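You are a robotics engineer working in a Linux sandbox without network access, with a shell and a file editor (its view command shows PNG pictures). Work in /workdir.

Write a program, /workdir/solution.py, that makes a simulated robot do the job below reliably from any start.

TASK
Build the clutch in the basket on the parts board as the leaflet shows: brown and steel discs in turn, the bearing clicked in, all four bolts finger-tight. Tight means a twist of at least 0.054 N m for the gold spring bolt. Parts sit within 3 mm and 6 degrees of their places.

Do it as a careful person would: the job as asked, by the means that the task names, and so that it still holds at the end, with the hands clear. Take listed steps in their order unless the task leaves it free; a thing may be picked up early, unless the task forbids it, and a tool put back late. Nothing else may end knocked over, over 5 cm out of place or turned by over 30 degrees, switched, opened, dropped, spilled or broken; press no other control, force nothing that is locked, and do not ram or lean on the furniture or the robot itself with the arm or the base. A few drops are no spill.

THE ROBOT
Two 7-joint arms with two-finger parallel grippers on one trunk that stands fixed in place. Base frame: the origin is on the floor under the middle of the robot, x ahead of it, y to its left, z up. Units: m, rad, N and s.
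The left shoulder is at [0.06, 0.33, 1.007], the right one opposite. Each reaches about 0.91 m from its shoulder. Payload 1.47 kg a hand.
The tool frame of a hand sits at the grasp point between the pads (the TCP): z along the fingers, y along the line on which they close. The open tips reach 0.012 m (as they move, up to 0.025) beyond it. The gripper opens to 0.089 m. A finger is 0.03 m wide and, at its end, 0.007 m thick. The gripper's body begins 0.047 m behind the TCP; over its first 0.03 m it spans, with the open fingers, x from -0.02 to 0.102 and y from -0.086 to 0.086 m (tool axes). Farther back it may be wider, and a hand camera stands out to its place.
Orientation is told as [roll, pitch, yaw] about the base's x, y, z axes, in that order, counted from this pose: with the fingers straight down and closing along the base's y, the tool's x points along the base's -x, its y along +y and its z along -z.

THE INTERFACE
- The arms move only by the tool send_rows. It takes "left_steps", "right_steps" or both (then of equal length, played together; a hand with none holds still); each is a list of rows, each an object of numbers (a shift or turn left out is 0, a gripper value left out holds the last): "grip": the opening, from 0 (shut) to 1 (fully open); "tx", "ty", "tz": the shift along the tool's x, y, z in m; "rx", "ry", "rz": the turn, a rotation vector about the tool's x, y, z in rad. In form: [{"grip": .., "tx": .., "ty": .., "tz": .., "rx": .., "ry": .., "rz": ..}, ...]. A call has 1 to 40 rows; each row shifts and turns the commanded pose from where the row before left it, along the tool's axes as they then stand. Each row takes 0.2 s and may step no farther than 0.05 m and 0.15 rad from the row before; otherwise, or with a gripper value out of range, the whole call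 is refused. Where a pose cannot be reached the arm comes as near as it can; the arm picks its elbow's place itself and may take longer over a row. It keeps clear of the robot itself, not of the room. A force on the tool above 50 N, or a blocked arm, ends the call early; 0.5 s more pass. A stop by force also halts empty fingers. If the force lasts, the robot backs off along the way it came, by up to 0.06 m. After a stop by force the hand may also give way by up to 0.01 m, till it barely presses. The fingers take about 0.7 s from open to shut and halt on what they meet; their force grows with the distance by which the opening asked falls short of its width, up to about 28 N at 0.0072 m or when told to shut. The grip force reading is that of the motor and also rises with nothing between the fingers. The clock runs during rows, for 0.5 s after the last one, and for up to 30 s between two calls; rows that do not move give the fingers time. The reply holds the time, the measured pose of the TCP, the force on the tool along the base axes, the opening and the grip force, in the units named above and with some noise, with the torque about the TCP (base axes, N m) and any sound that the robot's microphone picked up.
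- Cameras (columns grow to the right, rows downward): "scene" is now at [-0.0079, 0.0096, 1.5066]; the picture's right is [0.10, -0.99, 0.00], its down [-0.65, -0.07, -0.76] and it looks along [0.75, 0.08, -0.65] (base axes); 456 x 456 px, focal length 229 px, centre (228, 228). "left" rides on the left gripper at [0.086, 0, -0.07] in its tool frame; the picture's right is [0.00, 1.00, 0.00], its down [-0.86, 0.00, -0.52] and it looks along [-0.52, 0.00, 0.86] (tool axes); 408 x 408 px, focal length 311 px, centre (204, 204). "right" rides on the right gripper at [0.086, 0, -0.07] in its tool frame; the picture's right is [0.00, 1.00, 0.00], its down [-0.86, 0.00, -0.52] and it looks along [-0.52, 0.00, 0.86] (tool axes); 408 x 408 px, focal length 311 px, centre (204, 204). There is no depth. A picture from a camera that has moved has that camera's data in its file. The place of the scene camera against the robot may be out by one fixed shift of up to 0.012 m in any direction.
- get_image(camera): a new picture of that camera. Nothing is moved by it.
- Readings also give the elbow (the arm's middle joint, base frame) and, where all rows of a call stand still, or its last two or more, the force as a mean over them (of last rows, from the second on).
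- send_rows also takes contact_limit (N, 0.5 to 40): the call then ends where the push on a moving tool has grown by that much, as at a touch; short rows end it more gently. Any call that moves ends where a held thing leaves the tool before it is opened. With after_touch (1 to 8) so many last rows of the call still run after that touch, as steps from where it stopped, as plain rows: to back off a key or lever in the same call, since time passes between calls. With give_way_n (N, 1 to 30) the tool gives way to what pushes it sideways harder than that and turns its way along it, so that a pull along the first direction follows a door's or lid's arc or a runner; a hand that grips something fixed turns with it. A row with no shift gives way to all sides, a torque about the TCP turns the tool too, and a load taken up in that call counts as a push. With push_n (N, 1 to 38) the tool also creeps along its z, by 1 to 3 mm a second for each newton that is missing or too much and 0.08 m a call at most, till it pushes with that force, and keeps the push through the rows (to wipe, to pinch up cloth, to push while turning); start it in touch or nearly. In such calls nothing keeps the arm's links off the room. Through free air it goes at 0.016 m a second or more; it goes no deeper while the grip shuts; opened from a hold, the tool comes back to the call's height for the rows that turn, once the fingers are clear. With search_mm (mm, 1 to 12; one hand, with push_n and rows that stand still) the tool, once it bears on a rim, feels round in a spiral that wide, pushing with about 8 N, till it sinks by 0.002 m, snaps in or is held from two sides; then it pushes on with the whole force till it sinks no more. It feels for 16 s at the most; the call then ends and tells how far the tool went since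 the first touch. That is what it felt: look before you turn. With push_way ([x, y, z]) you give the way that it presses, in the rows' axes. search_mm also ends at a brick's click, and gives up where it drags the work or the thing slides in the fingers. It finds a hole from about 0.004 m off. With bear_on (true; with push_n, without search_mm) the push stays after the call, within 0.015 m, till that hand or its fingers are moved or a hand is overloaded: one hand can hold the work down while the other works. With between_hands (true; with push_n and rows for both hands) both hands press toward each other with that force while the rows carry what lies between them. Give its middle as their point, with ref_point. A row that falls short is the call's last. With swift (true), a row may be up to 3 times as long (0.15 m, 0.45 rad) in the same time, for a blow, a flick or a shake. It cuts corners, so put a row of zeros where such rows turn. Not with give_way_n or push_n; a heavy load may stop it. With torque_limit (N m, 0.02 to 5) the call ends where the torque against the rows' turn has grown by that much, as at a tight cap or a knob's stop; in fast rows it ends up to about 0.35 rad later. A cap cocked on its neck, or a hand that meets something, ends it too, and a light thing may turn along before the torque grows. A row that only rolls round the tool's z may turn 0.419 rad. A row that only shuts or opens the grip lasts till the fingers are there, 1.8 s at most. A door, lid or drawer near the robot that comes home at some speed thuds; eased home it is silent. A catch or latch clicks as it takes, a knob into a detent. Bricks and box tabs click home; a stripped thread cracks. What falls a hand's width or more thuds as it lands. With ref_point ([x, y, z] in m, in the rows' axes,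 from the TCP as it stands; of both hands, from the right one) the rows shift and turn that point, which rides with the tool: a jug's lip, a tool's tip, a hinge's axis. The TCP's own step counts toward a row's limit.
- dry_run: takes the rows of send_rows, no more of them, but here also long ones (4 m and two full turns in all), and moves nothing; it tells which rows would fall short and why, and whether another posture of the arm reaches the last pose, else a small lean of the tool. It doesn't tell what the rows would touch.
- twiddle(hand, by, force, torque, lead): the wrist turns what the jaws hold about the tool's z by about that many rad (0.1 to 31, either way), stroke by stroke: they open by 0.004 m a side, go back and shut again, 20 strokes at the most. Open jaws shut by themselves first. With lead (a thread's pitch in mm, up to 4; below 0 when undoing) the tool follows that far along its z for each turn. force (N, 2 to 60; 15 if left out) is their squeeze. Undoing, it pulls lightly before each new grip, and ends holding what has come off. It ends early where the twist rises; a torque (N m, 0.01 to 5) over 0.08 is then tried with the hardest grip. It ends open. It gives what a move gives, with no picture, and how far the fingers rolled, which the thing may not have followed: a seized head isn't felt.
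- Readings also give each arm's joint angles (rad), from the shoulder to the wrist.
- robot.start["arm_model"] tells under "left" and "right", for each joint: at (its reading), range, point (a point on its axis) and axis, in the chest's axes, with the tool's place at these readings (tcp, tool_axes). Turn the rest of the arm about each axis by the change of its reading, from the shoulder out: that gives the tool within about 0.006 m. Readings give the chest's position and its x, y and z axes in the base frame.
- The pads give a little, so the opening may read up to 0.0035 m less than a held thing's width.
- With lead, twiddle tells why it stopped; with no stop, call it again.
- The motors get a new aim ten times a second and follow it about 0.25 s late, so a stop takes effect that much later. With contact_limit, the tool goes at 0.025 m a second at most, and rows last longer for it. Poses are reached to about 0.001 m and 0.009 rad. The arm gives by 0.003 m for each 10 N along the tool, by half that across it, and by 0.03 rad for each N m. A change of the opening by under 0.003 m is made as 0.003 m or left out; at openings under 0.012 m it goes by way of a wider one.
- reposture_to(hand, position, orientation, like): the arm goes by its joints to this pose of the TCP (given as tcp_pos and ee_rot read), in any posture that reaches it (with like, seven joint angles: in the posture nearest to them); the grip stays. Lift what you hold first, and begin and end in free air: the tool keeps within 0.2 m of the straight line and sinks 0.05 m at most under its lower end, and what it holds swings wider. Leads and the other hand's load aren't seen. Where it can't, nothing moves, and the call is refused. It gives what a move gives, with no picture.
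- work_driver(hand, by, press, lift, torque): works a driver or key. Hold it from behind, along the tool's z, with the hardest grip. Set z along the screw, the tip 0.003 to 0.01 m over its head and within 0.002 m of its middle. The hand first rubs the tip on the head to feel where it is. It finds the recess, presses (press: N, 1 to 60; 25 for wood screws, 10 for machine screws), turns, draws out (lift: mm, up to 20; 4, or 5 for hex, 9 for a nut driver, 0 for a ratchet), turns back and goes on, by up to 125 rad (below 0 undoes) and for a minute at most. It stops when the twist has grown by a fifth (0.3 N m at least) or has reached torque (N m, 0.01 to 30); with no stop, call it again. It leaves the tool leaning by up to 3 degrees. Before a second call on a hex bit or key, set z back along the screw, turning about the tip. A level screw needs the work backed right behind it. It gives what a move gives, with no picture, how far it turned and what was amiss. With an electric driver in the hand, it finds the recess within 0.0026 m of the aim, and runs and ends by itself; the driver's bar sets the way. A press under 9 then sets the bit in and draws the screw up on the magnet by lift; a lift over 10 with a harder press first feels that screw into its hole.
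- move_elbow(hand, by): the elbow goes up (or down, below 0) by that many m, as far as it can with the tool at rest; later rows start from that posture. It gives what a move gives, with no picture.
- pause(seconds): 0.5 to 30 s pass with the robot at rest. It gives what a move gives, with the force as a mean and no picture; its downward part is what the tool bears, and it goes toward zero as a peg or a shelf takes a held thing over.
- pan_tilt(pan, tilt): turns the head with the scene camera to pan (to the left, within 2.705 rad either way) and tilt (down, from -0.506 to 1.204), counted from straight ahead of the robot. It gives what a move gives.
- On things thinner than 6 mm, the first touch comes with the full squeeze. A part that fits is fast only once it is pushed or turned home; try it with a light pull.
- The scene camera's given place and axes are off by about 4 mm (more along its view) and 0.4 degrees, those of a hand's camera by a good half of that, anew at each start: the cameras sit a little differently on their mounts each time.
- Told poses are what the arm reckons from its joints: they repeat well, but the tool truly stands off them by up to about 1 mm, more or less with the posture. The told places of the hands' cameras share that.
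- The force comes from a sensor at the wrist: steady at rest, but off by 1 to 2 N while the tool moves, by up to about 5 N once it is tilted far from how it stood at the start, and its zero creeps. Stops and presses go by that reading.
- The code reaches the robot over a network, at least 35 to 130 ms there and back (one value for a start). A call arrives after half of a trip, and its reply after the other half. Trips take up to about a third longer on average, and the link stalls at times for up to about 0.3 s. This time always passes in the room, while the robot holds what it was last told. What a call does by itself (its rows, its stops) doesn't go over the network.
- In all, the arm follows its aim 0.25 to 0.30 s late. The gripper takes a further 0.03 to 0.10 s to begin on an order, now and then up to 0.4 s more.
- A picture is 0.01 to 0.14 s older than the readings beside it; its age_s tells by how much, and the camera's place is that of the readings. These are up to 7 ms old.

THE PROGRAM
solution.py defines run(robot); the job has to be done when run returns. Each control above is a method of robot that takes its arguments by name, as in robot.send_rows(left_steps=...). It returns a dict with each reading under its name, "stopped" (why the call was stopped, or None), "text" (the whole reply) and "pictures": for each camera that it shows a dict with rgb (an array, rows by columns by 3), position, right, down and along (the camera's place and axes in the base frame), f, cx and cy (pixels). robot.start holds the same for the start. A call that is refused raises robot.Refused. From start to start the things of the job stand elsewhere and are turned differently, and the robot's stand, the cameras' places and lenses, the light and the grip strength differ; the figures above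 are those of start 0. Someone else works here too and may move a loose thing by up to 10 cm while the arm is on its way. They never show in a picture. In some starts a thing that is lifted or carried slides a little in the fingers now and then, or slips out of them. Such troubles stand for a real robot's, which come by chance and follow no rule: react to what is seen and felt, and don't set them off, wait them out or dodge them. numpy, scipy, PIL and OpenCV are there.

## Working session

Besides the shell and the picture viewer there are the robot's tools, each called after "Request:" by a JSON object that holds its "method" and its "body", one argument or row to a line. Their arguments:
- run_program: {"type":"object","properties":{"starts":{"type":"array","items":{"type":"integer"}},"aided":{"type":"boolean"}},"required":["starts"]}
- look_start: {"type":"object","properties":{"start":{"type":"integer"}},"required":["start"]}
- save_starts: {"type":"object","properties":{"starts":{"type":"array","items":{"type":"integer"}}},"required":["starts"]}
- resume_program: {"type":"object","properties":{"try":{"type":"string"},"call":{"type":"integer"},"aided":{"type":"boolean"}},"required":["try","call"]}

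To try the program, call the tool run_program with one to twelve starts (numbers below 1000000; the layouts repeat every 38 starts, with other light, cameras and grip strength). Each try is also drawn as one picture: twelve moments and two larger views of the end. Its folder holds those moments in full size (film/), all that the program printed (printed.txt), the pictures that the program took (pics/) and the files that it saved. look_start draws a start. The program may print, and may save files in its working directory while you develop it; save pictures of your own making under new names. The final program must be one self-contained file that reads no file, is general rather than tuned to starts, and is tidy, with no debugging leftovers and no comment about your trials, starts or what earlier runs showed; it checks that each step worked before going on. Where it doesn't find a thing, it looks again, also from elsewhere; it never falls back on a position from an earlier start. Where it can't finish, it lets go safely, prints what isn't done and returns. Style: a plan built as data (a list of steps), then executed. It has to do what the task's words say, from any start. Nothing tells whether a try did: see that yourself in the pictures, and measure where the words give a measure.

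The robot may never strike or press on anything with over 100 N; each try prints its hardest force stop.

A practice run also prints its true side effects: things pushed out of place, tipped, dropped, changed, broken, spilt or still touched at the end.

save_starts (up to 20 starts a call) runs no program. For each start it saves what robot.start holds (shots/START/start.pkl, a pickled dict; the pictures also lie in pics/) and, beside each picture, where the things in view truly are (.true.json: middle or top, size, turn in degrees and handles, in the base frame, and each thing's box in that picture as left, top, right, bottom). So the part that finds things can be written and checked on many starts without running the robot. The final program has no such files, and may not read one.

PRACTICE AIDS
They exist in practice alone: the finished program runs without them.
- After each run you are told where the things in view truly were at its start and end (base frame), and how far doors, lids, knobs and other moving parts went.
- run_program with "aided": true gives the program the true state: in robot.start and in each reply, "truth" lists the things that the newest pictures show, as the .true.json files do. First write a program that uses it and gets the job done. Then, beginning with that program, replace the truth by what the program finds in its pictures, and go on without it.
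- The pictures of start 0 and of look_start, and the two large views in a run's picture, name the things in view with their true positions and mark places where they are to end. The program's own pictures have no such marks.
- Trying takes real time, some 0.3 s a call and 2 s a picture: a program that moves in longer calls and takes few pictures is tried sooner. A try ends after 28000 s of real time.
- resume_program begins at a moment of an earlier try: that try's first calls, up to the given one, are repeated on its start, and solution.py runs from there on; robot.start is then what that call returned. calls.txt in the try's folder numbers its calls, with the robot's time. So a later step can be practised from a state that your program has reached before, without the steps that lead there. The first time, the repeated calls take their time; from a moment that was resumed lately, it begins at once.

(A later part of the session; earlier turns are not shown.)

```bash
cd /workdir && cat src/e_edges.py src/f_parts.py
```

```text
# --------------------------------------------------------------------------- fitting edges
# An outline is an array of short strokes: a point, the direction of the edge through it, and
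# whether the left side, seen from above, is the brighter (1), the darker (-1) or either (0).

def arc(radius, z, polarity, centre=(0, 0, 0), start=0.0, sweep=2 * np.pi, spacing=2.5 * MM):
    count = max(int(radius * sweep / spacing), 12 if sweep > 6 else 2)
    angles = start + sweep * (np.arange(count) + 0.5) / count
    return np.column_stack([heading(angles) * radius + centre + z * Z, heading(angles + np.pi / 2), [polarity] * count])


def polygon(corners, polarity, spacing=5 * MM):
    sides = np.roll(corners, -1, 0) - corners
    ends = np.cumsum(norm(sides))
    runs = np.arange(spacing / 2, ends[-1], spacing)
    side = np.searchsorted(ends, runs)
    ways = unit(sides[side])
    return np.column_stack([np.array(corners)[side] + sides[side] - ways * (ends[side] - runs)[:, None], ways, [polarity] * len(runs)])


def rectangle(xs, ys, z, polarity, spacing=5 * MM):
    return polygon([(xs[i], ys[j], z) for i, j in ((0, 0), (1, 0), (1, 1), (0, 1))], polarity, spacing)


def placed(outline, where):
    return np.column_stack([carry(where, outline[:, :3]), outline[:, 3:6] @ where[:3, :3].T, outline[:, 6]])


def wall_top(angle):
    """The top face of the piece of the basket's wall that follows the slot at this angle."""
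    edge = np.arcsin(SLOT_HALF / WALL_INSIDE) + DEG
    sides = [arc(radius, WALL_TOP, polarity, start=angle + edge, sweep=45 * DEG - 2 * edge)
             for radius, polarity in ((WALL_OUTSIDE, 1), (WALL_INSIDE, -1))]
    ends = [[*(radius * heading(slot) + side * SLOT_HALF * heading(slot + np.pi / 2) + WALL_TOP * Z), *heading(slot), side]
            for slot, side in ((angle, 1), (angle + 45 * DEG, -1)) for radius in (56.7 * MM, 58.3 * MM)]
    return np.vstack(sides + ends)


MAT_OUTLINE = rectangle((-MAT_HALF, MAT_HALF), (-MAT_HALF, MAT_HALF), 0, -1)
BASKET_OUTLINE = np.vstack([wall_top(angle) for angle in np.arange(8) * 45 * DEG]
                           + [arc(radius, POST_TOP, polarity, post) for post in POSTS
                              for radius, polarity in ((POST_HOLE, -1), (POST_RADIUS, 1))])
PLATE_OUTLINE = np.vstack([arc(PLATE.radius, PLATE_FACE + MM, 0, spacing=4 * MM), arc(BOSS_RADIUS, PLATE.length, 1, spacing=1.5 * MM),
                           arc(BEARING.radius, PLATE.length, -1, spacing=1.5 * MM)]
                          + [arc(CUP_RADIUS, PLATE_FACE, -1, post, spacing=1.5 * MM) for post in POSTS])


def disc_outline(kind, face):
    """The edges of a disc's face at this height; a brown disc's tabs lie along and across its axes."""
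    rings = [arc(DISC_OUTSIDE, face, 0), arc(DISC_INSIDE, face, 0)]
    tab = rectangle((DISC_OUTSIDE + MM, kind.radius), (-TAB_HALF, TAB_HALF), face, 0, 1.5 * MM)
    tab = tab[tab[:, 0] > DISC_OUTSIDE + 1.5 * MM]
    return np.vstack(rings + [placed(tab, spin(Z, angle)) for angle in np.arange(8) * 45 * DEG if kind is BROWN])


class Sighting:
    """The strokes of an outline that one picture can show.

    Edges are sought in the picture's brightness, or in the given layers: the first of these has
    to step as the strokes' polarity says, the others may step either way.
    """

    def __init__(self, shot, outline, where, room, layers=None):
        points = carry(where, outline[:, :3])
        sight = points[:, None] + unit(shot.eye - points)[:, None] * np.arange(2, 90, 2)[:, None] * MM
        clear = room.gap(sight).min(1) > -0.7 * MM if room else True
        self.shot, self.outline = shot, outline[shot.shows(shot.project(points)) & clear]
        self.layers = shot.layers[..., :1] if layers is None else layers

    def strokes(self, where, camera=None):
        """The strokes' pixels, and the normals that point to their left sides."""
        points = carry(where, self.outline[:, :3])
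        pixels = self.shot.project(points, camera)
        ahead = self.shot.project(points + MM * self.outline[:, 3:6] @ where[..., :3, :3].swapaxes(-1, -2), camera)
        return pixels, unit(ahead - pixels + 1e-9)[..., ::-1] * (1, -1)

    def steps(self, pixels, normals):
        """How strong an edge of the right sort lies at each of these pixels."""
        step = self.shot.sample(self.layers, pixels + 0.8 * normals) - self.shot.sample(self.layers, pixels - 0.8 * normals)
        first = np.where(self.outline[:, 6], step[..., 0] * self.outline[:, 6], np.abs(step[..., 0]))
        return np.maximum(0, first + norm(step[..., 1:]))

    def merit(self, pixels, normals):
        return np.sqrt(np.minimum(self.steps(pixels, normals), 0.6)).sum(-1)

    def match(self, where, camera, reach):
        """For each stroke the nearby edge: its pixel, its normal and a weight."""
        pixels, normals = self.strokes(where, camera)
        offsets = np.arange(-reach - 0.5, reach + 0.6, 0.5)[:, None]
        steps = self.steps(pixels + offsets[..., None] * normals, normals)
        peaks = (steps[1:-1] >= steps[:-2]) & (steps[1:-1] > steps[2:])
        best = (peaks * np.sqrt(steps[1:-1]) * np.exp(-0.7 * (offsets[1:-1] / reach) ** 2)).argmax(0)
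        before, peak, after = np.take_along_axis(steps, best + np.arange(3)[:, None], 0)
        offset = offsets[1 + best, 0] + 0.25 * (before - after) / np.minimum(before + after - 2 * peak, -1e-6)
        weight = peaks.any(0) * np.clip(peak / 0.1 - 0.2, 0, 1)
        return pixels + np.clip(offset, -reach, reach)[:, None] * normals, normals, weight


def sightings_of(shots, outline, where, room):
    return [Sighting(shot, outline, where, room) for shot in shots]


def nudge(change):
    """A small change of pose: shifts in mm, then turns in degrees."""
    return pose(change[:3] * MM) @ spin(change[3:] * DEG)


def scan(sightings, where, span, swing=0.0, cell=1.0 * MM, lever=50 * MM):
    """The pose, within a shift of span and a turn of swing, whose outline lies on the most edges."""
    shifts = np.array([shift(x, y) for x in ticks(span, cell) for y in ticks(span, cell)])
    best = 0.0, where
    for angle in ticks(swing, cell / lever):
        poses = where @ shifts @ spin(Z, angle)
        score = sum((sighting.merit(*sighting.strokes(poses)) for sighting in sightings), np.zeros(1))
        if score.max() > best[0]:
            best = score.max(), poses[score.argmax()]
    return best[1]


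def fit_edges(sightings, where, play, reaches=(3, 2, 1.5), mount_play=(0,) * 6):
    """Moves a thing till its outline lies on the pictures' edges.

    play tells how far each of the pose's six freedoms may be off (mm and degrees); mount_play
    tells the same of the camera on its mount. Returns the pose, the share of the strokes that
    lie on an edge, and the change of the mount.
    """
    plays = np.array([*play, *mount_play], float)
    freedoms = np.eye(12)[plays > 0]
    stiffness = 4 / plays[plays > 0] ** 2

    def unpack(values):
        return where @ nudge((values @ freedoms)[:6]), nudge((values @ freedoms)[6:])

    def misses(values):
        thing, mount = unpack(values)
        return np.concatenate([((s.shot.project(carry(thing, s.outline[:, :3]), s.shot.camera @ mount) - pixels) * normals).sum(1)
                               for s, (pixels, normals, _) in zip(sightings, matches)])

    values = np.zeros(len(freedoms))
    if sum(len(sighting.outline) for sighting in sightings) < 10:
        return where, 0.0, np.eye(4)
    for reach in reaches:
        thing, mount = unpack(values)
        matches = [sighting.match(thing, sighting.shot.camera @ mount, reach) for sighting in sightings]
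        weights, miss = np.concatenate([weight for _, _, weight in matches]), misses(values)
        slopes = np.array([(misses(values + step) - miss) / 0.01 for step in 0.01 * np.eye(len(values))]).T
        change = np.zeros(len(values))
        for tolerance in np.geomspace(0.9, 0.35, 5) * reach:
            weighted = slopes.T * weights / (1 + ((miss + slopes @ change) / tolerance) ** 2) ** 2
            change = -np.linalg.solve(weighted @ slopes + np.diag(stiffness), weighted @ miss + stiffness * values)
        values = values + change
    thing, mount = unpack(values)
    return thing, float(np.mean((np.abs(misses(values)) < 0.8) & (weights > 0.2))), mount


# --------------------------------------------------------------------------- finding parts by colour and shape

def colour_map(shot, kind):
    """How much each pixel has the colour of this kind of part, from 0 to 1."""
    warm, cool, green = shot.hues()
    if kind is SPRING:
        return ramp(warm, 0.15, 0.5) * ramp(cool, -0.2, -0.1)
    if kind is SEAL:
        return ramp(cool, 0.38, 0.62) * ramp(warm, -0.15, -0.25)
    if kind is BEARING:
        return np.maximum(ramp(cool, 0.28, 0.4) * ramp(warm, 0.1, 0.0), colour_map(shot, PLATE))
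    if kind is BROWN:
        return ramp(warm, 0.03, 0.13) * ramp(cool, 0.02, -0.08)
    around = np.float32(cv2.medianBlur(np.uint8(np.minimum(green, 255)), 71))
    if kind is BOLT:
        yellow = ramp(cool + 1.2 * np.clip(warm, -0.12, 0.15), -0.08, -0.24) * ramp(warm, -0.24, -0.18)
        glare = ramp(green / around, 1.25, 1.5) * ramp(green, 170, 210) * ramp(cool, 0.17, 0.08)
        return np.maximum(yellow, glare) * ramp(green, 18, 30)
    if kind is PIN:
        dark = ramp(green / around, 0.8, 0.3)
        neutral = ramp(warm, -0.27, -0.18) * ramp(warm, 0.3, 0.15) * ramp(cool + 0.13 * dark, 0.08, 0.19)
        return neutral * ramp(green / around, 1.7, 1.4)
    return ramp(np.hypot(warm + 0.13, cool - 0.23), 0.17, 0.09) * ramp(green, 45, 65)


def solid_map(shot, kind):
    """The colour map with its specks taken out and its gaps and holes filled."""
    colour = colour_map(shot, kind) * shot.free
    brush = cv2.getStructuringElement(cv2.MORPH_ELLIPSE, (5, 5))
    if kind in (SPRING, SEAL):
        colour = cv2.morphologyEx(colour, cv2.MORPH_CLOSE, brush, iterations=2)
    filled = np.zeros(colour.shape, np.uint8)
    for outline in cv2.findContours(np.uint8(colour > 0.5), cv2.RETR_EXTERNAL, cv2.CHAIN_APPROX_NONE)[0]:
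        if len(outline) < 330 or kind is PLATE:
            cv2.drawContours(filled, [outline], 0, 1, -1)
    return cv2.morphologyEx(np.maximum(colour, cv2.erode(filled, brush[1:4, 1:4])), cv2.MORPH_OPEN, brush)


def silhouette(shot, shape, where):
    """Strokes, in the part's frame, round the outline that a shape shows in a picture."""
    pixels = shot.project(carry(where, shape.reshape(-1, 3))).reshape(len(shape), -1, 2)
    hulls = [cv2.convexHull(np.float32(rims), clockwise=True, returnPoints=False)[:, 0] for rims in pixels]
    strokes = np.vstack([polygon(rims[hull], 1, 0.8 * MM) for rims, hull in zip(shape, hulls)])
    spots, bare = shot.project(carry(where, strokes[:, :3])), True
    for rims, hull in zip(pixels, hulls):
        normals = unit(np.roll(rims[hull], -1, 0) - rims[hull] + 1e-12)[:, ::-1] * (-1, 1)
        bare = bare & ((spots @ normals.T - (rims[hull] * normals).sum(1)).max(1) > -0.1)
    return strokes[bare]


def meeting_point(shots, pixels, near):
    """The point nearest to the rays through these pixels, drawn a little toward a guess."""
    across = [np.eye(3) - np.outer(ray, ray) for ray in (shot.ray(pixel) for shot, pixel in zip(shots, pixels))]
    pull = np.diag([0, 0, 0.01])
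    return np.linalg.solve(sum(across) + pull, sum(a @ shot.eye for a, shot in zip(across, shots)) + pull @ near)


def along_axis(middle, axis, kind):
    """The pose, with a level y axis, of a part with this middle and axis."""
    return aligned(middle - unit(axis) * kind.length / 2, axis, np.cross(Z - 1e-6 * X, axis))


class Patch:
    """The colour of one kind of part in one picture."""

    def __init__(self, shot, kind):
        self.shot, self.kind, self.shape, self.solid = shot, kind, kind.rims(32), solid_map(shot, kind)
        trust = {BOLT: 0.4, PIN: 0.25, BEARING: 0.4}.get(kind, 1.0)  # in the colour, as against plain edges
        self.layers = np.dstack([trust * 0.6 * cv2.GaussianBlur(self.solid, None, 1.0), (1 - trust) * shot.layers])

    def in_view(self, where):
        return self.kind is not SEAL or unit(self.shot.eye - where[:3, 3]) @ where[:3, 2] > 0.3

    def sighting(self, where, room):
        return Sighting(self.shot, silhouette(self.shot, self.shape, where), where, room, self.layers)

    def overlap(self, where):
        """The share that the part's silhouette and its colour have in common."""
        drawn = np.zeros(self.solid.shape, np.uint8)
        for rims in self.shot.project(carry(where, self.shape)):
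            cv2.fillConvexPoly(drawn, cv2.convexHull(np.int32(np.round(rims.clip(-999, 999)))), 1)
        near = cv2.dilate(drawn, np.ones((11, 11))) * self.shot.free
        return (self.solid * drawn * near).sum() / ((np.maximum(self.solid, drawn) * near).sum() + 1)


class Study:
    """Close pictures of one small part, for working out how it lies."""

    def __init__(self, kind, shots, room):
        self.kind, self.shots, self.room = kind, shots, room
        self.patches = [Patch(shot, kind) for shot in shots] + [Patch(shot, SEAL) for shot in shots if kind is BEARING]

    def sightings(self, where):
        return [patch.sighting(where, self.room) for patch in self.patches if patch.in_view(where)]

    def overlap(self, where):
        return np.array([patch.overlap(where) for patch in self.patches if patch.in_view(where)])

    def settle(self, where, reach):
        """Shifts a pose so that its silhouette fits best in each picture; also gives a score."""
        offsets = np.array(list(itertools.product(range(-reach, reach + 1), repeat=2)))[:, None]
        middle, score, spots = Part(self.kind, where).middle, 0.0, []
        for shot in self.shots:
            sightings = [patch.sighting(where, None) for patch in self.patches if patch.shot is shot and patch.in_view(where)]
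            merits = np.mean([sighting.merit(pixels + offsets, normals) / max(len(pixels), 20)
                              for sighting in sightings for pixels, normals in [sighting.strokes(where)]], 0)
            spots.append(shot.project(middle) + offsets[merits.argmax(), 0])
            score += merits.max()
        return score, moved(where, meeting_point(self.shots, spots, middle) - middle)

    def refine(self, where, play):
        for reaches in (3, 2), (2, 1.5):
            where = fit_edges(self.sightings(where), where, play, reaches)[0]
        return where

    def score(self, where):
        """How well a pose agrees with the edges, the colour and with resting on something."""
        edges = np.mean([s.merit(*s.strokes(where)) / max(len(s.outline), 20) for s in self.sightings(where)])
        rims = carry(where, self.kind.rims().reshape(-1, 3))
        sunk, afloat = -self.room.gap(rims, -3).min(), self.room.gap(rims, 3).min()
        return edges + 0.15 * self.overlap(where).mean() - 0.02 * np.clip(max(sunk, afloat) / MM - 1, 0, 4)

    def any_pose(self, middle):
        """The pose of the part, however it lies; the pictures have to be from different sides."""
        fits = []
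        for tilt in np.arange(0, 91 if self.kind in (SPRING, BEARING) else 181, 30) * DEG:
            azimuths = np.linspace(0, 2 * np.pi, round(1 + 14 * np.sin(tilt)), endpoint=False)
            guesses = [self.settle(along_axis(middle, Z * np.cos(tilt) + heading(azimuth) * np.sin(tilt), self.kind), 8)
                       for azimuth in azimuths]
            for _, where in sorted(guesses, key=lambda guess: -guess[0])[:2]:
                where = self.refine(where, (4, 4, 4, 20, 20, 0))
                fits.append((self.score(where), where))
            if len(azimuths) == 1:
                where = self.refine(guesses[0][1], (4, 4, 4, 0, 0, 0))
                fits.append((self.score(where) + 0.015, where))
        return self.at_rest(max(fits, key=lambda fit: fit[0])[1])

    def at_rest(self, where):
        """A pose set straight, where it nearly stands or lies and there is nothing to lean on."""
        tilt, middle = tilt_of(where), Part(self.kind, where).middle
        straight = np.round(tilt / (90 * DEG)) * 90 * DEG
        lying = 0 < straight < np.pi
        if abs(tilt - straight) > (13 if lying else 16) * DEG or (lying and self.kind in (BOLT, BEARING)):
            return where
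        axis = Z * np.cos(straight) + unit(where[:3, 2] * (1, 1, 0) + 1e-9 * X) * np.sin(straight)
        rested = self.room.resting(self.kind, along_axis(middle, axis, self.kind))
        rims = carry(rested, self.kind.rims().reshape(-1, 3))
        upper = rims[rims[:, 2] > rims[:, 2].min() + 5 * MM]
        if abs(Part(self.kind, rested).middle - middle)[2] > 5 * MM or (self.kind is BOLT and self.room.gap(upper, 2).min() < 3.5 * MM):
            return where
        return self.refine(rested, (0.4, 3, 3, 5, 0, 0) if lying else (3, 3, 0.4, 0, 0, 0))

    def agrees(self, where):
        return self.overlap(where).min() > 0.4 and self.score(where) > 0.3


def patches_of(shot, kind, room):
    """Where a picture shows a patch of this kind's colour and size: points and their likelihoods."""
    solid = solid_map(shot, kind)
    _, labels, stats, centres = cv2.connectedComponentsWithStats(np.uint8(solid > 0.5))
    blue = colour_map(shot, SEAL)
    foreign = 1.0 - shot.free + (kind is PIN) * (blue + colour_map(shot, SPRING))
    for label in np.flatnonzero(stats[1:, 4] > 15) + 1:
        sight = shot.eye + shot.ray(centres[label]) * np.arange(0.05, 0.6, 0.002)[:, None]
        point = sight[np.argmax(room.gap(sight) < 0.5 * kind.length)]
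        excess = np.log(stats[label, 4] * (norm(point - shot.eye) / shot.focal / MM) ** 2 / kind.patch)
        patch = np.uint8(labels == label)
        _, sides, _ = cv2.minAreaRect(cv2.findNonZero(patch))
        near, around = (cv2.dilate(patch, np.ones((size, size))) > 0 for size in (7, 17))
        fit = np.exp(-2 * excess ** 2) * solid[patch > 0].mean() * ramp(foreign[near].mean(), 0.07, 0.02)
        fit *= ramp(stats[label, 4] / np.prod(np.add(sides, 1)), 0.3, 0.65) * ramp(min(sides) / max(sides), 0.15, 0.45)
        if kind is BEARING:
            fit *= ramp(blue[patch > 0].mean(), -0.05, 0.1)
        if kind is PIN:
            fit *= ramp(shot.layers[around & ~near, 0].mean() - shot.layers[patch > 0, 0].mean(), -0.1, 0.25)
        yield point, fit


def spot_parts(shots, kind, bench):
    """The places, likeliest first, at which the pictures agree on a part of this kind."""
    room = Bench(bench.board, bench.leaflet).heights()
    patches = [(point, fit) for shot in shots for point, fit in patches_of(shot, kind, room) if fit > 0.1 and bench.is_open(point)]
    spots = []
    while patches:
        lead = max(patches, key=lambda patch: patch[1])[0]
        points, fits = zip(*[patch for patch in patches if norm(patch[0] - lead) < kind.radius + 8 * MM])
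        patches = [patch for patch in patches if norm(patch[0] - lead) >= kind.radius + 8 * MM]
        middle = np.average(points, 0, fits)
        witnesses = sum(shot.shows(shot.project(middle + circle(kind.radius + 3 * MM))).all() for shot in shots)
        spots.append((sum(fits) / (max(witnesses, len(fits)) + 0.3), middle))
    return sorted(spots, key=lambda spot: -spot[0])
```

```bash
cd /workdir && cat src/g_grips.py src/h_eyes.py
```

```text
# --------------------------------------------------------------------------- choosing grips

STEEPEST_HAND = 62 * DEG
HOVER = shift(z=-55 * MM)  # from a gripping pose back to where the camera has the part in view
LET_GO = 4.5 * MM  # by how much the fingers open in the basket
RESTAGE_COST = 4.0


@dataclass(frozen=True, eq=False)
class Grip:
    tool: np.ndarray  # the tool's pose in the part's frame
    width: float
    lean: float  # of the tool against the part's axis
    cost: float


def grips_of(kind):
    """The ways in which the pads can take a part by one of its handles and touch nothing wider."""
    def covered(points, margin):
        local = carry(inverse(tool), points)
        return (np.abs(local[:, 0]) < PAD_HALF + margin) & (local[:, 2] < tip_reach(2 * radius) + margin)

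    grips, most = [], {PLATE: 30, BEARING: 45, SPRING: 90}.get(kind, 165)
    for low, high, radius in kind.body[list(kind.handles)]:
        middle = (low + high) / 2
        bites = [(middle, 0.0), (middle, 2 * MM), (middle, 4 * MM)] if high - low < 0.02 else [(high - 6 * MM, 3 * MM), (middle, 3 * MM)]
        wider = [edge_points(np.array([-1, 1]) * np.sqrt(r ** 2 - radius ** 2), (0, 0), (a, b), MM) for a, b, r in kind.body if r > radius]
        for lean, (height, depth), offset in itertools.product(ticks(most, 15) * DEG, bites, (0, -7, 7, -11, 11)):
            tool = shift(z=height) @ spin(Y, lean) @ pose(axes=HAND_DOWN) @ shift(offset * MM, 0, depth - tip_reach(2 * radius))
            contact = covered(np.linspace(low, high, 20)[:, None] * Z, -0.6 * MM).mean() * (high - low)
            if contact >= min(2.9 * MM, 0.85 * (high - low)) and not any(covered(points, 1.2 * MM).any() for points in wider):
                grips.append(Grip(tool, 2 * radius, lean, 1.5 * ramp(contact, 7 * MM, 2 * MM) + 0.5 * (offset / 11) ** 2))
    return grips


def symmetries_of(kind):
    """The turns that leave a part as it is."""
    rolls = [spin(Z, angle * DEG) for angle in range(0, 360, 90 if kind is PLATE else 15)]
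    flip = shift(z=kind.length) @ spin(Y, np.pi)
    return np.array(rolls + [flip @ roll for roll in rolls if kind is SPRING])


def nearest_alike(where, like, kind):
    """The same placing of a part as where, turned as nearly as it can be like another pose."""
    if kind is PLATE:
        return min(where @ symmetries_of(kind), key=lambda turned: norm(rotation_vector(inverse(like) @ turned)))
    axis = where[:3, 2] * np.sign(where[:3, 2] @ like[:3, 2])
    return aligned(Part(kind, where).middle - axis * kind.length / 2, axis, like[:3, 1])


@dataclass
class Reach:
    """For each arm and grip, the best tool pose at which a part has a certain pose, and its cost."""
    where: np.ndarray
    costs: np.ndarray
    tools: np.ndarray


@dataclass
class Move:
    arm: Arm
    grip: Grip
    start: np.ndarray  # the part's pose as it is taken
    end: np.ndarray  # and as it is let go
    settled: np.ndarray  # where it then comes to lie; None if that is its goal
    cost: float


class Planner:
    """Finds the arm, the grip and, if need be, a stop on the table that bring a part to a goal."""

    def __init__(self, arms, bench, part):
        self.arms, self.bench, self.part, self.kind = arms, bench, part, part.kind
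        self.room = bench.heights(without=part)
        self.grips = grips_of(part.kind)
        self.quality = np.array([grip.cost for grip in self.grips])
        self.leans = np.array([grip.lean for grip in self.grips])

    def reach(self, where, slack=0.0, opening=None):
        """Rates all grips on the part at a pose, or at up to slack above it."""
        kind, room = self.kind, self.room
        turned = where @ symmetries_of(kind)
        if tilt_of(where) > 25 * DEG and tilt_of(where) < 155 * DEG:
            turned = turned[np.abs(turned[:, 2, 1]) < 0.3]
        tools = turned[None] @ np.array([grip.tool for grip in self.grips])[:, None]
        steepness = np.pi - tilt_of(tools)
        costs = np.where(steepness < STEEPEST_HAND, 1.5 * (steepness / STEEPEST_HAND) ** 2, np.inf)
        widths = np.array([grip.width for grip in self.grips])
        for width in set(widths):
            which = np.nonzero(np.isfinite(costs) & (widths == width)[:, None])
            spread = width + opening if opening else kind.opening
            gaps = room.finger_gap(tools[which], spread, 0)
            raised = np.maximum(0, 0.8 * MM - gaps)
            tools[which] = moved(tools[which], np.minimum(raised, slack)[:, None] * Z)
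            costs[which] += np.where(raised > slack, np.inf, 1.5 * raised / (slack + MM))
            which = np.nonzero(np.isfinite(costs) & (widths == width)[:, None])
            points = carry(tools[which], finger_points(spread))
            costs[which] += sum(0.7 * ramp(room.gap(points, berth).min(-1), 2 * MM, -MM) for berth in (2, 4))

        families = sorted(set(self.leans))
        family = np.searchsorted(families, self.leans)
        totals = np.full((len(self.arms), len(families), len(turned)), np.inf)
        best = np.array([np.where((family == f)[:, None], costs, np.inf).argmin(0) for f in range(len(families))])
        f, r = np.nonzero(np.isfinite(costs[best, np.arange(len(turned))]) & (family[best] == np.arange(len(families))[:, None]))
        if len(f):
            samples = tools[best[f, r], r]
            gaps = np.minimum(room.gap(carry(samples, body_points(kind.opening)), 8).min(1),
                              room.hand_gap(samples @ HOVER, kind.opening, 3))
            for a, arm in enumerate(self.arms):
                totals[a, f, r] = arm.chain.solve(samples, room)[1] + np.where(gaps < 6 * MM, np.inf, ramp(gaps, 20 * MM, 6 * MM))
        costs = costs + totals[:, family]
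        return Reach(where, costs.min(2), tools[np.arange(len(self.grips)), costs.argmin(2)])

    def stops(self):
        """Ways to let the part go on a free spot, each rated as it then lies and as it is let go."""
        kind, stops = self.kind, []
        for spot, azimuth in itertools.product(self.bench.free_spots(kind, self.room), np.arange(0, 360, 60)):
            def lying(tilt):
                axis = Z * np.cos(tilt * DEG) + heading(yaw_of(self.bench.board) + azimuth * DEG) * np.sin(tilt * DEG)
                return self.room.resting(kind, along_axis(spot, axis, kind))

            for rest, releases in kind.rests:
                if rest or not azimuth:
                    settled = self.reach(lying(rest))
                stops += [(settled, self.reach(lying(tilt), 3 * MM), abs(tilt - rest) / 12) for tilt in releases if tilt or not azimuth]
        return stops

    def next_move(self, goal, slack):
        """The next move of the part on its way to a goal, or to up to slack above it."""
        pick, fit = self.reach(self.part.pose), self.reach(goal, slack, LET_GO)
        options = [(fit.costs + (self.leans / (25 * DEG)) ** 2, fit, None)]
        if (pick.costs + self.quality + options[0][0]).min() > RESTAGE_COST + 1.5:
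            for _ in range(3):
                to_go = np.min([costs for costs, _, _ in options], 0) + self.quality
                options[1:] = [(release.costs + risk + RESTAGE_COST + (settled.costs + to_go).min(), release, settled.where)
                               for settled, release, risk in self.stops]
        totals = np.array([costs for costs, _, _ in options]) + pick.costs + self.quality
        for index in np.argsort(totals, axis=None)[:200]:
            option, a, g = np.unravel_index(index, totals.shape)
            arm, (_, release, settled) = self.arms[a], options[option]
            tools = np.array([pick.tools[a, g], release.tools[a, g]])
            if np.isfinite(totals[option, a, g]) and np.isfinite(arm.chain.solve(np.vstack([tools, tools @ HOVER]), self.room)[1]).all():
                return Move(arm, self.grips[g], *(tools @ inverse(self.grips[g].tool)), settled, totals[option, a, g])
        raise Setback(f"no grip takes the {self.kind.name} from where it lies")


# --------------------------------------------------------------------------- looking round

SMALL_PARTS = {PLATE: 1, BEARING: 1, SPRING: 4, BOLT: 4, PIN: 1}
SURVEY = [(-0.08, -0.33), (0.11, -0.33), (0.11, -0.13), (-0.08, -0.13), (-0.10, 0.06), (0.11, 0.06)]


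class Worker:
    """The robot with what it knows of the bench: finds things and measures them."""

    def __init__(self, robot):
        self.robot, self.readings = robot, dict(robot.start)
        self.bench = Bench(level(0.6, 0.1, MAT_HEIGHT))
        self.both = [Arm(robot, side, self.readings, self.bench) for side in ("left", "right")]
        self.arms = []  # those whose cameras are calibrated
        self.active = None

    def use(self, arm):
        """Makes room for one arm to work."""
        if arm is not self.active:
            for other in self.both:
                if other is not arm:
                    other.park()
            self.active = arm
        return arm

    def easiest(self, rate, arms=None):
        """Of the arms, the one for which rate(arm) gives the least cost: arm, tool pose, posture."""
        rated = [(*rate(arm), arm) for arm in arms or self.arms]
        cost, tool, angles, arm = min(rated, key=lambda option: option[0] + 1.5 * (option[3] is not self.active))
        if np.isinf(cost):
            raise Setback("no arm reaches where it is needed")
        return self.use(arm), tool, angles

    def look(self, target, distance, elevation, unlike=(), arms=None):
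        """Takes a picture of a point, from another side than the given pictures."""
        eyes = [shot.eye for shot in unlike]
        arm, tool, angles = self.easiest(lambda arm: arm.view_of(target, distance, elevation * DEG, eyes), arms)
        arm.travel(tool, angles, FULL_OPENING)
        return arm.shoot()

    def find_board(self):
        """Finds the board roughly with the scene camera, turning the head if it must."""
        for pan, tilt in (None, None), (0.2, 0.8), (0.7, 0.8), (-0.4, 0.8):
            if pan is not None:
                self.robot.pan_tilt(pan=pan, tilt=tilt)
            shot = Shot(self.robot.get_image(camera="scene")["pictures"]["scene"])
            board, match = match_pattern([shot], woodiness, board_pattern, np.array([0.6, 0.1, MAT_HEIGHT]), 0.6,
                                         ticks(75 * DEG, 5 * DEG), 8 * MM)
            if match > 0.5:
                return self.bench.set_board(board)
        raise Setback("the parts board isn't in sight")

    def calibrate(self, arm):
        """Finds how a hand's camera sits on its mount, by rolling the wrist over the basket."""
        bench = self.bench
        target = bench.basket[:3, 3] + 0.04 * Z
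        outward, tilts = unit((target - arm.chain.shoulder) * (1, 1, 0)), np.arange(0, 50, 5)[:, None] * DEG
        tools = [aligned(target - 0.09 * way, way, np.cross(outward, Z)) for way in outward * np.sin(tilts) - Z * np.cos(tilts)]
        cost, tool, angles = arm.best_of(np.array(tools), 3 * tilts[:, 0])
        if np.isinf(cost):
            return []
        shots, sense = [], np.sign(arm.chain.axes[6] @ arm.chain.tool_axes[:, 2])
        for wrist in np.linspace(2.4, -2.4, 5) * np.copysign(1, arm.angles[6]):
            goal = tool @ spin(Z, sense * (wrist - angles[6]))
            if bench.heights().hand_gap(goal[None], FULL_OPENING, 6)[0] > 12 * MM:
                self.use(arm).travel(goal, np.append(angles[:6], wrist), FULL_OPENING)
                shots.append(arm.shoot())
        if len(shots) < 3:
            return []
        board, _ = match_pattern(shots, woodiness, mat_pattern, bench.board[:3, 3], 0.04, yaw_of(bench.board) + ticks(8 * DEG, DEG), 2 * MM)
        for outline, play, reaches in (MAT_OUTLINE, 10, (10, 5, 3, 2)), (np.vstack([MAT_OUTLINE, BASKET_OUTLINE]), 3, (3, 2, 1.5, 1.5)):
            sightings = sightings_of(shots, outline, board, Bench(board).heights())
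            board, share, change = fit_edges(sightings, board, (play, play, 1, 0.3, 0.3, 2), reaches, (3, 3, 3, 0.4, 0.4, 0.4))
            arm.mount = arm.mount @ change
        if share < 0.55:
            arm.mount = np.eye(4)
            raise Setback(f"the {arm.side} camera doesn't show the basket clearly")
        bench.set_board(level(*board[:3, 3], yaw_of(board)))
        ring = carry(bench.board, np.array([point for point in circle(0.115, BOARD_TOP, 100) if point[1] < 0.1]))
        colours = np.vstack([shot.sample(shot.rgb, shot.project(ring))[shot.shows(shot.project(ring))] for shot in shots]) + 4
        arm.wood = np.median(np.log(colours[:, ::2] / colours[:, 1:2]), 0)
        return shots

    def get_bearings(self, _):
        """Finds board, leaflet and parts, and calibrates the hands' cameras."""
        self.find_board()
        shots = [shot for arm in self.both for shot in self.calibrate(arm)]
        self.arms = [arm for arm in self.both if any(shot.arm is arm for shot in shots)]
        if not self.arms:
            raise Setback("no arm reaches the basket")
        self.find_leaflet(shots)
        self.survey()

    def find_leaflet(self, shots):
        board = self.bench.board
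        leaflet, match = match_pattern(shots, paleness, leaflet_pattern, (board @ shift(0.2, 0, TABLE_TOP))[:3, 3], 0.09,
                                       yaw_of(board) + ticks(24 * DEG, 2 * DEG), 5 * MM)
        if match > 0.6:
            self.bench.leaflet = leaflet

    def survey(self):
        """Looks over the board and round it, and notes where small parts lie."""
        bench, shots = self.bench, []
        for x, y in SURVEY:
            shots.append(self.look((bench.board @ shift(x, y))[:3, 3], 0.28, 70))
        self.find_leaflet(shots)
        bench.loose = [part for part in bench.loose if part.kind not in SMALL_PARTS]
        for kind, count in SMALL_PARTS.items():
            missing = count - sum(part.kind is kind for part in bench.fitted)
            for rank, (likelihood, middle) in enumerate(spot_parts(shots, kind, bench)):
                if missing and (rank < missing or likelihood > 0.2):
                    bench.loose.append(Part(kind, pose(middle - kind.length / 2 * Z)))

    def find(self, kind):
        """A loose part of this kind, with its pose measured from close by."""
        for surveyed in False, True:
            if surveyed:
                self.survey()
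            for part in [part for part in self.bench.loose if part.kind is kind]:
                if self.inspect(part):
                    return part
                self.bench.loose.remove(part)
        raise Setback(f"no {kind.name} is to be seen")

    def inspect(self, part):
        """Works out from two close pictures how a part lies; False if they don't show it."""
        shots = [self.look(part.middle, 0.17, 55)]
        for elevation in 38, 60:
            shots.append(self.look(part.middle, 0.17, elevation, shots, [shots[0].arm]))
            for pair in itertools.combinations(shots, 2):
                where = self.make_out(part, pair) if pair[1] is shots[-1] else None
                if where is not None:
                    part.pose, part.shots = where, list(pair)
                    return True
        return False

    def make_out(self, part, shots):
        room = self.bench.heights(without=part)
        if part.kind is PLATE:
            where = room.resting(PLATE, pose(part.middle))
            where = scan(sightings_of(shots, PLATE_OUTLINE, where, None), where, 12 * MM, 45 * DEG, 1.5 * MM, 27 * MM)
            return self.measure_plate(shots, where)
        study = Study(part.kind, shots, room)
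        where = study.any_pose(part.middle)
        return where if study.agrees(where) else None

    def measure_plate(self, shots, where, play=(3, 3, 2, 1, 1, 5)):
        """The plate's pose, from near the given one; None if the pictures don't show it there."""
        bench = Bench(self.bench.board, self.bench.leaflet)
        bench.basket, bench.loose = self.bench.basket, [Part(PLATE, where)]
        where, share, _ = fit_edges(sightings_of(shots, PLATE_OUTLINE, where, bench.heights()), where, play, (5, 3, 2, 1.5))
        return where if share > 0.35 else None

    def confirm(self, part, shot):
        """Measures a part once more with the picture that the hand takes just before it grips."""
        shots = [other for other in part.shots if other.arm is shot.arm] + [shot]
        if part.kind is PLATE:
            where = self.measure_plate([shot], part.pose)
        else:
            room = self.bench.heights(without=part)
            study = Study(part.kind, shots, room)
            where = study.at_rest(study.refine(study.settle(part.pose, 6)[1], (3, 3, 3, 4, 4, 0)))
            where = where if Study(part.kind, [shot], room).agrees(where) else None
        if where is None:
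            raise Setback(f"the {part.kind.name} is no longer where it was")
        return where

    def measure_basket(self, shot):
        """Measures the basket as the arm of this picture sees it in its present posture."""
        bench, room = self.bench, self.bench.heights()
        where = bench.basket
        for span in 0, 12 * MM:
            sightings = sightings_of([shot], BASKET_OUTLINE, where, room)
            where = scan(sightings, where, span, span / 0.08)
            found, share, _ = fit_edges(sightings, where, (3, 3, 1.5, 0, 0, 2), (5, 3, 2, 1.5))
            if share > 0.45:
                bench.basket = found
                return
        raise Setback("the basket isn't where it was")
```

```bash
cd /workdir && cat src/i_work.py src/j_plan.py
```

```text
# --------------------------------------------------------------------------- fitting the parts

@dataclass(frozen=True)
class Socket:
    """Levels in the basket, for the lower end of a part on its way in."""
    rim: float  # the highest thing that it can catch on
    inside: float  # below this it is in
    slack: float  # it may be let go so far above its seat


SOCKETS = {PLATE: Socket(POST_TOP, 46 * MM, 18 * MM), BEARING: Socket(50.3 * MM, 48.3 * MM, 2.5 * MM),
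           SPRING: Socket(POST_TOP, 36 * MM, 7 * MM), BOLT: Socket(POST_TOP, 53.8 * MM, 2 * MM),
           PIN: Socket(52 * MM, 48 * MM, 2.5 * MM)}
PROBES = np.vstack([np.zeros(3), circle(1.1 * MM, count=6), carry(spin(Z, 30 * DEG), circle(2.1 * MM, count=6))])
DISC_BITE, DISC_PITCH = 6.5 * MM, 22 * DEG
RING_GRIP = 73.5 * MM  # the opening at which the fingers' backs hold a disc from inside
TIGHT_TORQUE, TIGHT_BOLT = 0.10, 43 * MM


class Fitter(Worker):
    """The skills that put the clutch together."""

    def level_of(self, where):
        return where[2, 3] - self.bench.basket[2, 3]

    def overhead(self, point, tips, width, yaws, arms=None):
        """The easiest arm and pose, fingers straight down, with the tips at a level over a point of the basket."""
        tools = [self.bench.basket @ level(*point[:2], tips + tip_reach(width), yaw) @ pose(axes=HAND_DOWN) for yaw in yaws]
        return self.easiest(lambda arm: arm.best_of(np.array(tools), 0, checked=False), arms)

    def hover_over(self, arm, tool, angles, width):
        """Looks at the basket from over a tool pose in it; gives that pose anew, and the picture."""
        local = inverse(self.bench.basket) @ tool
        arm.travel(tool @ HOVER, angles, width)
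        shot = arm.shoot()
        self.measure_basket(shot)
        return self.bench.basket @ local, shot

    # ----- small parts

    def grasp(self, arm, part, where, tool, width):
        """Comes down on a part, whose pose is where, shuts the fingers on it and lifts it."""
        arm.move(moved(tool, 30 * MM * Z), moved(tool, 9 * MM * Z), step=0.02)
        if arm.feel(tool, 4):
            arm.rise(0.5 * MM)
            if (arm.tool - tool)[2, 3] > 2.5 * MM:
                raise Setback(f"the fingers met something on their way to the {part.kind.name}")
        if not max(width - 3.5 * MM, 0.4 * MM) < arm.grip(0) < width + 2 * MM:
            arm.grip(part.kind.opening)
            raise Setback(f"the fingers missed the {part.kind.name}")
        self.bench.loose.remove(part)
        arm.load = Part(part.kind, inverse(arm.aim) @ where)

    def take(self, part, move):
        arm = self.use(move.arm)
        arm.travel(move.start @ move.grip.tool @ HOVER, width=part.kind.opening)
        shot = arm.shoot()
        if part.shots[0].arm is not arm:
            part.shots = [self.look(part.middle, 0.17, 50, [shot], [arm])]
            return self.take(part, move)
        where = nearest_alike(self.confirm(part, shot), move.start, part.kind)
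        self.grasp(arm, part, where, where @ move.grip.tool, move.grip.width)
        arm.rise(30 * MM, 0.01)

    def put_down(self, arm, where):
        """Sets the held part down on the board."""
        tool, kind = where @ inverse(arm.load.pose), arm.load.kind
        arm.travel(moved(tool, 30 * MM * Z))
        arm.move(moved(tool, 6 * MM * Z), step=0.015)
        arm.feel(moved(tool, -4 * MM * Z))
        arm.let_go(kind.opening)
        arm.rise(35 * MM, 0.01)

    def insert(self, move, seat):
        """Lowers the held part into its place, feeling round for the way in, and lets it go."""
        arm, bench = move.arm, self.bench
        kind, socket = arm.load.kind, SOCKETS[arm.load.kind]
        end = inverse(bench.basket) @ move.end
        above = moved(end, (socket.rim + 3 * MM - end[2, 3]) * Z)
        hover = bench.basket @ above @ inverse(arm.load.pose) @ shift(z=-30 * MM)
        arm.travel(hover)
        shot = arm.shoot()
        self.measure_basket(shot.without(Part(kind, arm.tool @ arm.load.pose)))
        for probe in PROBES:
            start, goal = (bench.basket @ moved(where, probe) @ inverse(arm.load.pose) for where in (above, end))
            arm.move(start, step=0.015)
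            arm.feel(moved(goal, -2 * MM * Z))
            if self.level_of(arm.tool @ arm.load.pose) < socket.inside:
                break
            arm.move(start)
        else:
            raise Setback(f"the {kind.name} doesn't go in")
        arm.let_go(move.grip.width + LET_GO)
        arm.rise(20 * MM, 0.01)
        bench.fitted.append(Part(kind, pose(seat)))
        arm.travel(arm.aim @ shift(z=-35 * MM))
        arm.grip(FULL_OPENING)
        arm.shoot()

    def fit_part(self, step):
        """Brings a small part or the plate to its seat, by way of the board if it has to be turned."""
        part = self.find(step.kind)
        planner = Planner(self.arms, self.bench, part)
        for _ in range(6):
            move = planner.next_move(self.bench.basket @ pose(step.seat), SOCKETS[step.kind].slack)
            self.take(part, move)
            if move.settled is None:
                return self.insert(move, step.seat)
            self.put_down(move.arm, move.end)
            part.pose = move.settled
            self.bench.loose.insert(0, part)
            if not self.inspect(part):
                raise Setback(f"the {step.kind.name} didn't stay where it was put down")
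        raise Setback(f"the {step.kind.name} can't be turned the right way up")

    def click_bearing(self, step):
        """Presses the bearing home with the shut finger tips."""
        arm, tool, angles = self.overhead(step.seat, step.seat[2] + BEARING.length, 0, np.arange(4) * 90 * DEG)
        tool, _ = self.hover_over(arm, tool, angles, FULL_OPENING)
        arm.grip(0)
        arm.move(moved(tool, 6 * MM * Z), step=0.02)
        touched = arm.feel(moved(tool, -3 * MM * Z))
        for force in (30, 37) if touched else ():
            if not self.clicked():
                arm.send([{}] * 15, push_n=force)
        arm.send([{"tz": -0.01}] * 5)
        arm.aim = arm.tool
        if not self.clicked():
            raise Setback("the bearing didn't click")
        self.bench.fitted[-1].pose = pose(step.seat)

    def clicked(self):
        return any("snap" in sound or "click" in sound for arm in self.both for sound in arm.heard)

    def tighten_bolt(self, step):
        """Turns a bolt in by its head until it is finger-tight, and feels that it is down."""
        flange, width = BOLT.body[1, 1], 16 * MM
        arm, tool, angles = self.overhead(step.seat, step.seat[2] + flange, width, np.arange(12) * 30 * DEG)
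        tool, _ = self.hover_over(arm, tool, angles, width)

        def bolt_level():
            arm.feel(moved(arm.aim, (tool[2, 3] - 3 * MM - arm.aim[2, 3]) * Z))
            found = self.level_of(arm.tool) - tip_reach(width) - flange
            arm.rise(1.5 * MM)
            return found

        arm.move(moved(tool, 20 * MM * Z), step=0.02)
        if bolt_level() > SOCKETS[BOLT].inside:
            raise Setback("the bolt isn't in its hole")
        for _ in range(6):
            stopped = arm.call("twiddle", hand=arm.side, by=15, lead=1.0, torque=TIGHT_TORQUE)["stopped"]
            if stopped:
                break
        arm.aim = arm.tool
        arm.grip(width)
        arm.rise(2 * MM)
        down = bolt_level() < step.seat[2] + 1.8 * MM
        arm.rise(40 * MM)
        if not (stopped and "twist" in stopped and down):
            raise Setback("the bolt isn't tight")
        self.bench.fitted[-1].pose = pose(step.seat)

    # ----- discs

    def take_disc(self, kind):
        """Draws a disc out of the rack by the top of its rim."""
        bench = self.bench
        disc = next(part for part in bench.loose if part.kind is kind)
        rim = shift(0, 0, DISC_OUTSIDE - DISC_BITE)
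        leans = np.repeat(np.arange(0, 18, 2.5), 2) * DEG
        grips = np.array([rim @ spin(Y, -lean) @ aligned(tip_reach(kind.length) * Z, -Z, side * X)
                          for lean, side in zip(leans, itertools.cycle((-1, 1)))])
        centre = level(*disc.middle, yaw_of(bench.board))
        arm, tool, angles = self.easiest(lambda arm: arm.best_of(centre @ grips @ shift(z=-40 * MM), 40 * leans, checked=False))
        grip = inverse(disc.pose) @ tool @ shift(z=40 * MM)
        arm.travel(tool @ spin(Z, -np.sign(angles[6]) * 55 * DEG), width=kind.opening)
        shot = arm.shoot()
        face = kind.length * (disc.pose[:3, 2] @ (shot.eye - disc.middle) > 0)
        where, share, _ = fit_edges(sightings_of([shot], disc_outline(kind, face), disc.pose, bench.heights(without=disc)), disc.pose, (2, 2, 2, 1, 1, 1), (4, 3, 2, 1.5))
        tool = moved(disc.pose @ grip, Part(kind, where).middle - disc.middle)
        arm.move(tool @ shift(z=-40 * MM))
        held = moved(tool @ aligned((0, 0, tip_reach(kind.length) + DISC_OUTSIDE - DISC_BITE), Y, Z) @ shift(z=-kind.length / 2), 0)
        self.grasp(arm, disc, held, tool, kind.length)
        arm.move(arm.aim @ shift(z=-35 * MM), step=0.01)
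        return arm

    def lay_disc(self, arm, offset, far_edge):
        """Slants the held disc over the basket, sets its far edge down and lets it drop."""
        bench, kind = self.bench, arm.load.kind
        middle = arm.load.middle
        tools = np.array([bench.basket @ spin(Z, azimuth) @ shift(*far_edge) @ spin(Y, DISC_PITCH) @ shift(-DISC_OUTSIDE)
                          @ aligned((0, 0, 0), X, side * Z) @ pose(-middle)
                          for azimuth in offset + np.arange(8) * 45 * DEG for side in (-1, 1)])
        blocked = bench.heights().gap(carry(tools, body_points(0.01)), 6).min(1) < 5 * MM
        _, hover, angles = self.easiest(lambda arm: arm.best_of(moved(tools, 35 * MM * Z), np.where(blocked, np.inf, 0), checked=False), [arm])
        local = inverse(bench.basket) @ moved(hover, -35 * MM * Z)
        arm.travel(hover, angles)
        self.measure_basket(arm.shoot().without(Part(kind, arm.tool @ arm.load.pose)))
        tool = bench.basket @ local
        arm.move(moved(tool, 30 * MM * Z))
        if arm.feel(tool, 4) and (arm.tool - tool)[2, 3] > 4 * MM:
            raise Setback(f"the {kind.name} catches on the basket")
        if kind is BROWN:
            arm.let_go(14 * MM)
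            frame = bench.basket @ spin(Z, np.arctan2(local[1, 2], local[0, 2]))
            tips = arm.aim @ shift(z=tip_reach(14 * MM))
            lowered = pose((frame @ shift(-46.3 * MM, 0, 62 * MM))[:3, 3], (spin(frame[:3, 1], 20 * DEG) @ tips)[:3, :3])
            arm.move(*between(tips, lowered, 4 * MM) @ shift(z=-tip_reach(14 * MM)))
        else:
            arm.let_go(9 * MM)
        arm.move(arm.aim @ shift(z=-20 * MM), step=3 * MM)

    def look_into_basket(self, yaws=np.arange(8) * 45 * DEG):
        arm, tool, angles = self.overhead((0, 0), 40 * MM, FULL_OPENING, yaws)
        return self.hover_over(arm, tool, angles, FULL_OPENING)[1]

    def fit_steel(self, step):
        arm = self.take_disc(STEEL)
        self.lay_disc(arm, 22.5 * DEG, (DISC_OUTSIDE - 1.4 * MM, 0, step.seat[2] + 2.5 * MM))
        self.look_into_basket()
        self.bench.fitted.append(Part(STEEL, pose(step.seat)))

    def fit_brown(self, step):
        bench = self.bench
        arm = self.take_disc(BROWN)
        self.lay_disc(arm, 0.0, (51.6 * MM, 0, WALL_TOP + 3.5 * MM))
        disc = Part(BROWN, bench.basket @ level(0, 0, WALL_TOP, 22.5 * DEG))
        bench.loose.insert(0, disc)
        shot = self.look_into_basket(np.arange(4) * 90 * DEG)
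        where = bench.basket @ level(0, 0, WALL_TOP, 22.5 * DEG)
        sightings = sightings_of([shot], disc_outline(BROWN, BROWN.length), where, None)
        where = scan(sightings, where, 10 * MM, 10 * DEG)
        disc.pose, share, _ = fit_edges(sightings, where, (2, 2, 0.5, 0, 0, 3))
        STATE["feel"] += " D%s y%.1f s%.2f " % (np.round((inverse(bench.basket) @ disc.pose)[:3, 3] / MM, 1), yaw_of(inverse(bench.basket) @ disc.pose) / DEG, share)
        self.drop_in(shot.arm, disc)
        arm.shoot()
        bench.fitted.append(Part(BROWN, pose(step.seat)))

    def drop_in(self, arm, disc):
        """Takes a disc that lies on top of the basket from inside, turns its tabs to the slots and lets it slide down."""
        bench = self.bench
        posts = carry(bench.basket, POSTS + POST_TOP * Z)
        tools = np.array([aligned(disc.middle + 13 * MM * disc.pose[:3, 2], -disc.pose[:3, 2], heading(yaw_of(bench.basket) + k * np.pi / 2))
                          for k in range(4)])
        spans = np.abs(carry(inverse(tools), posts)[..., 1]).max(1) + POST_RADIUS
        _, tool, angles = arm.best_of(tools, 8 * ramp(spans, 28 * MM, RING_GRIP / 2) ** 2, checked=False)
        width = RING_GRIP / 2 + np.abs(carry(inverse(tool), posts)[:, 1]).max() + POST_RADIUS
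        arm.move(tool @ HOVER)
        arm.grip(width)
        arm.move(tool @ shift(z=-22 * MM))
        if arm.feel(tool, 4) and norm((arm.tool - tool)[:3, 3]) > 2.5 * MM:
            raise Setback(f"the fingers don't get into the {disc.kind.name}")
        arm.grip(RING_GRIP + 7 * MM)
        turn = wrapped(yaw_of(disc.pose) - yaw_of(bench.basket), 45 * DEG)
        centred = aligned(bench.basket[:3, 3] + 62.7 * MM * Z, -Z, tool[:3, 1])
        arm.rise(3.5 * MM)
        arm.move(centred, *between(centred, centred @ spin(Z, turn), turn=0.06), step=4 * MM)
        arm.feel(moved(arm.aim, -8.5 * MM * Z))
        arm.grip(64 * MM)
        bench.loose.remove(disc)
        arm.rise(20 * MM, 0.01)
        arm.move(centred @ shift(z=-50 * MM))
        arm.grip(FULL_OPENING)

    # ----- when something goes wrong

    def make_safe(self):
        """Puts down what is held and lifts the hands."""
        for arm in self.both:
            arm.aim = arm.tool
            if arm is self.active:
                arm.rise(30 * MM, 0.01)


# --------------------------------------------------------------------------- the plan

@dataclass(frozen=True)
class Step:
    name: str
    skill: object  # a method of Fitter
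    kind: Kind = None
    seat: tuple = (0, 0, 0)  # of the part's lower end, in the basket's frame


def disc_step(layer):
    seat = 0, 0, STACK_FLOOR + layer // 2 * (BROWN.length + STEEL.length) + layer % 2 * BROWN.length
    kind, skill = (STEEL, Fitter.fit_steel) if layer % 2 else (BROWN, Fitter.fit_brown)
    return Step(f"{kind.name} {layer // 2 + 1}", skill, kind, seat)


PLAN = [
    Step("finding the parts", Fitter.get_bearings),
    *[disc_step(layer) for layer in range(7)],
    Step("pressure plate", Fitter.fit_part, PLATE, (0, 0, 24.3 * MM)),
    Step("bearing", Fitter.fit_part, BEARING, (0, 0, 45 * MM)),
    Step("clicking the bearing in", Fitter.click_bearing, BEARING, (0, 0, 43.8 * MM)),
    *[Step(f"spring {n}", Fitter.fit_part, SPRING, (x, y, 26 * MM)) for n, (x, y, _) in enumerate(POSTS, 1)],
    *[step for n, (x, y, _) in enumerate(POSTS, 1)
      for step in (Step(f"bolt {n}", Fitter.fit_part, BOLT, (x, y, 49 * MM)),
                   Step(f"tightening bolt {n}", Fitter.tighten_bolt, BOLT, (x, y, 43 * MM)))],
    Step("lifter pin", Fitter.fit_part, PIN, (0, 0, 44 * MM)),
]
TRIES = 3


def attempt(fitter, step):
    """Tries a step until it has worked; False if it won't."""
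    for _ in range(TRIES):
        try:
            step.skill(fitter, step)
            return True
        except Setback as setback:
            print(f"{step.name}: {setback}")
            fitter.make_safe()
    return False


def run(robot):
    fitter = Fitter(robot)
    for number, step in enumerate(PLAN):
        if not attempt(fitter, step):
            print("Not done:", ", ".join(step.name for step in PLAN[number:]))
            break
    for arm in fitter.both:
        arm.park()
```

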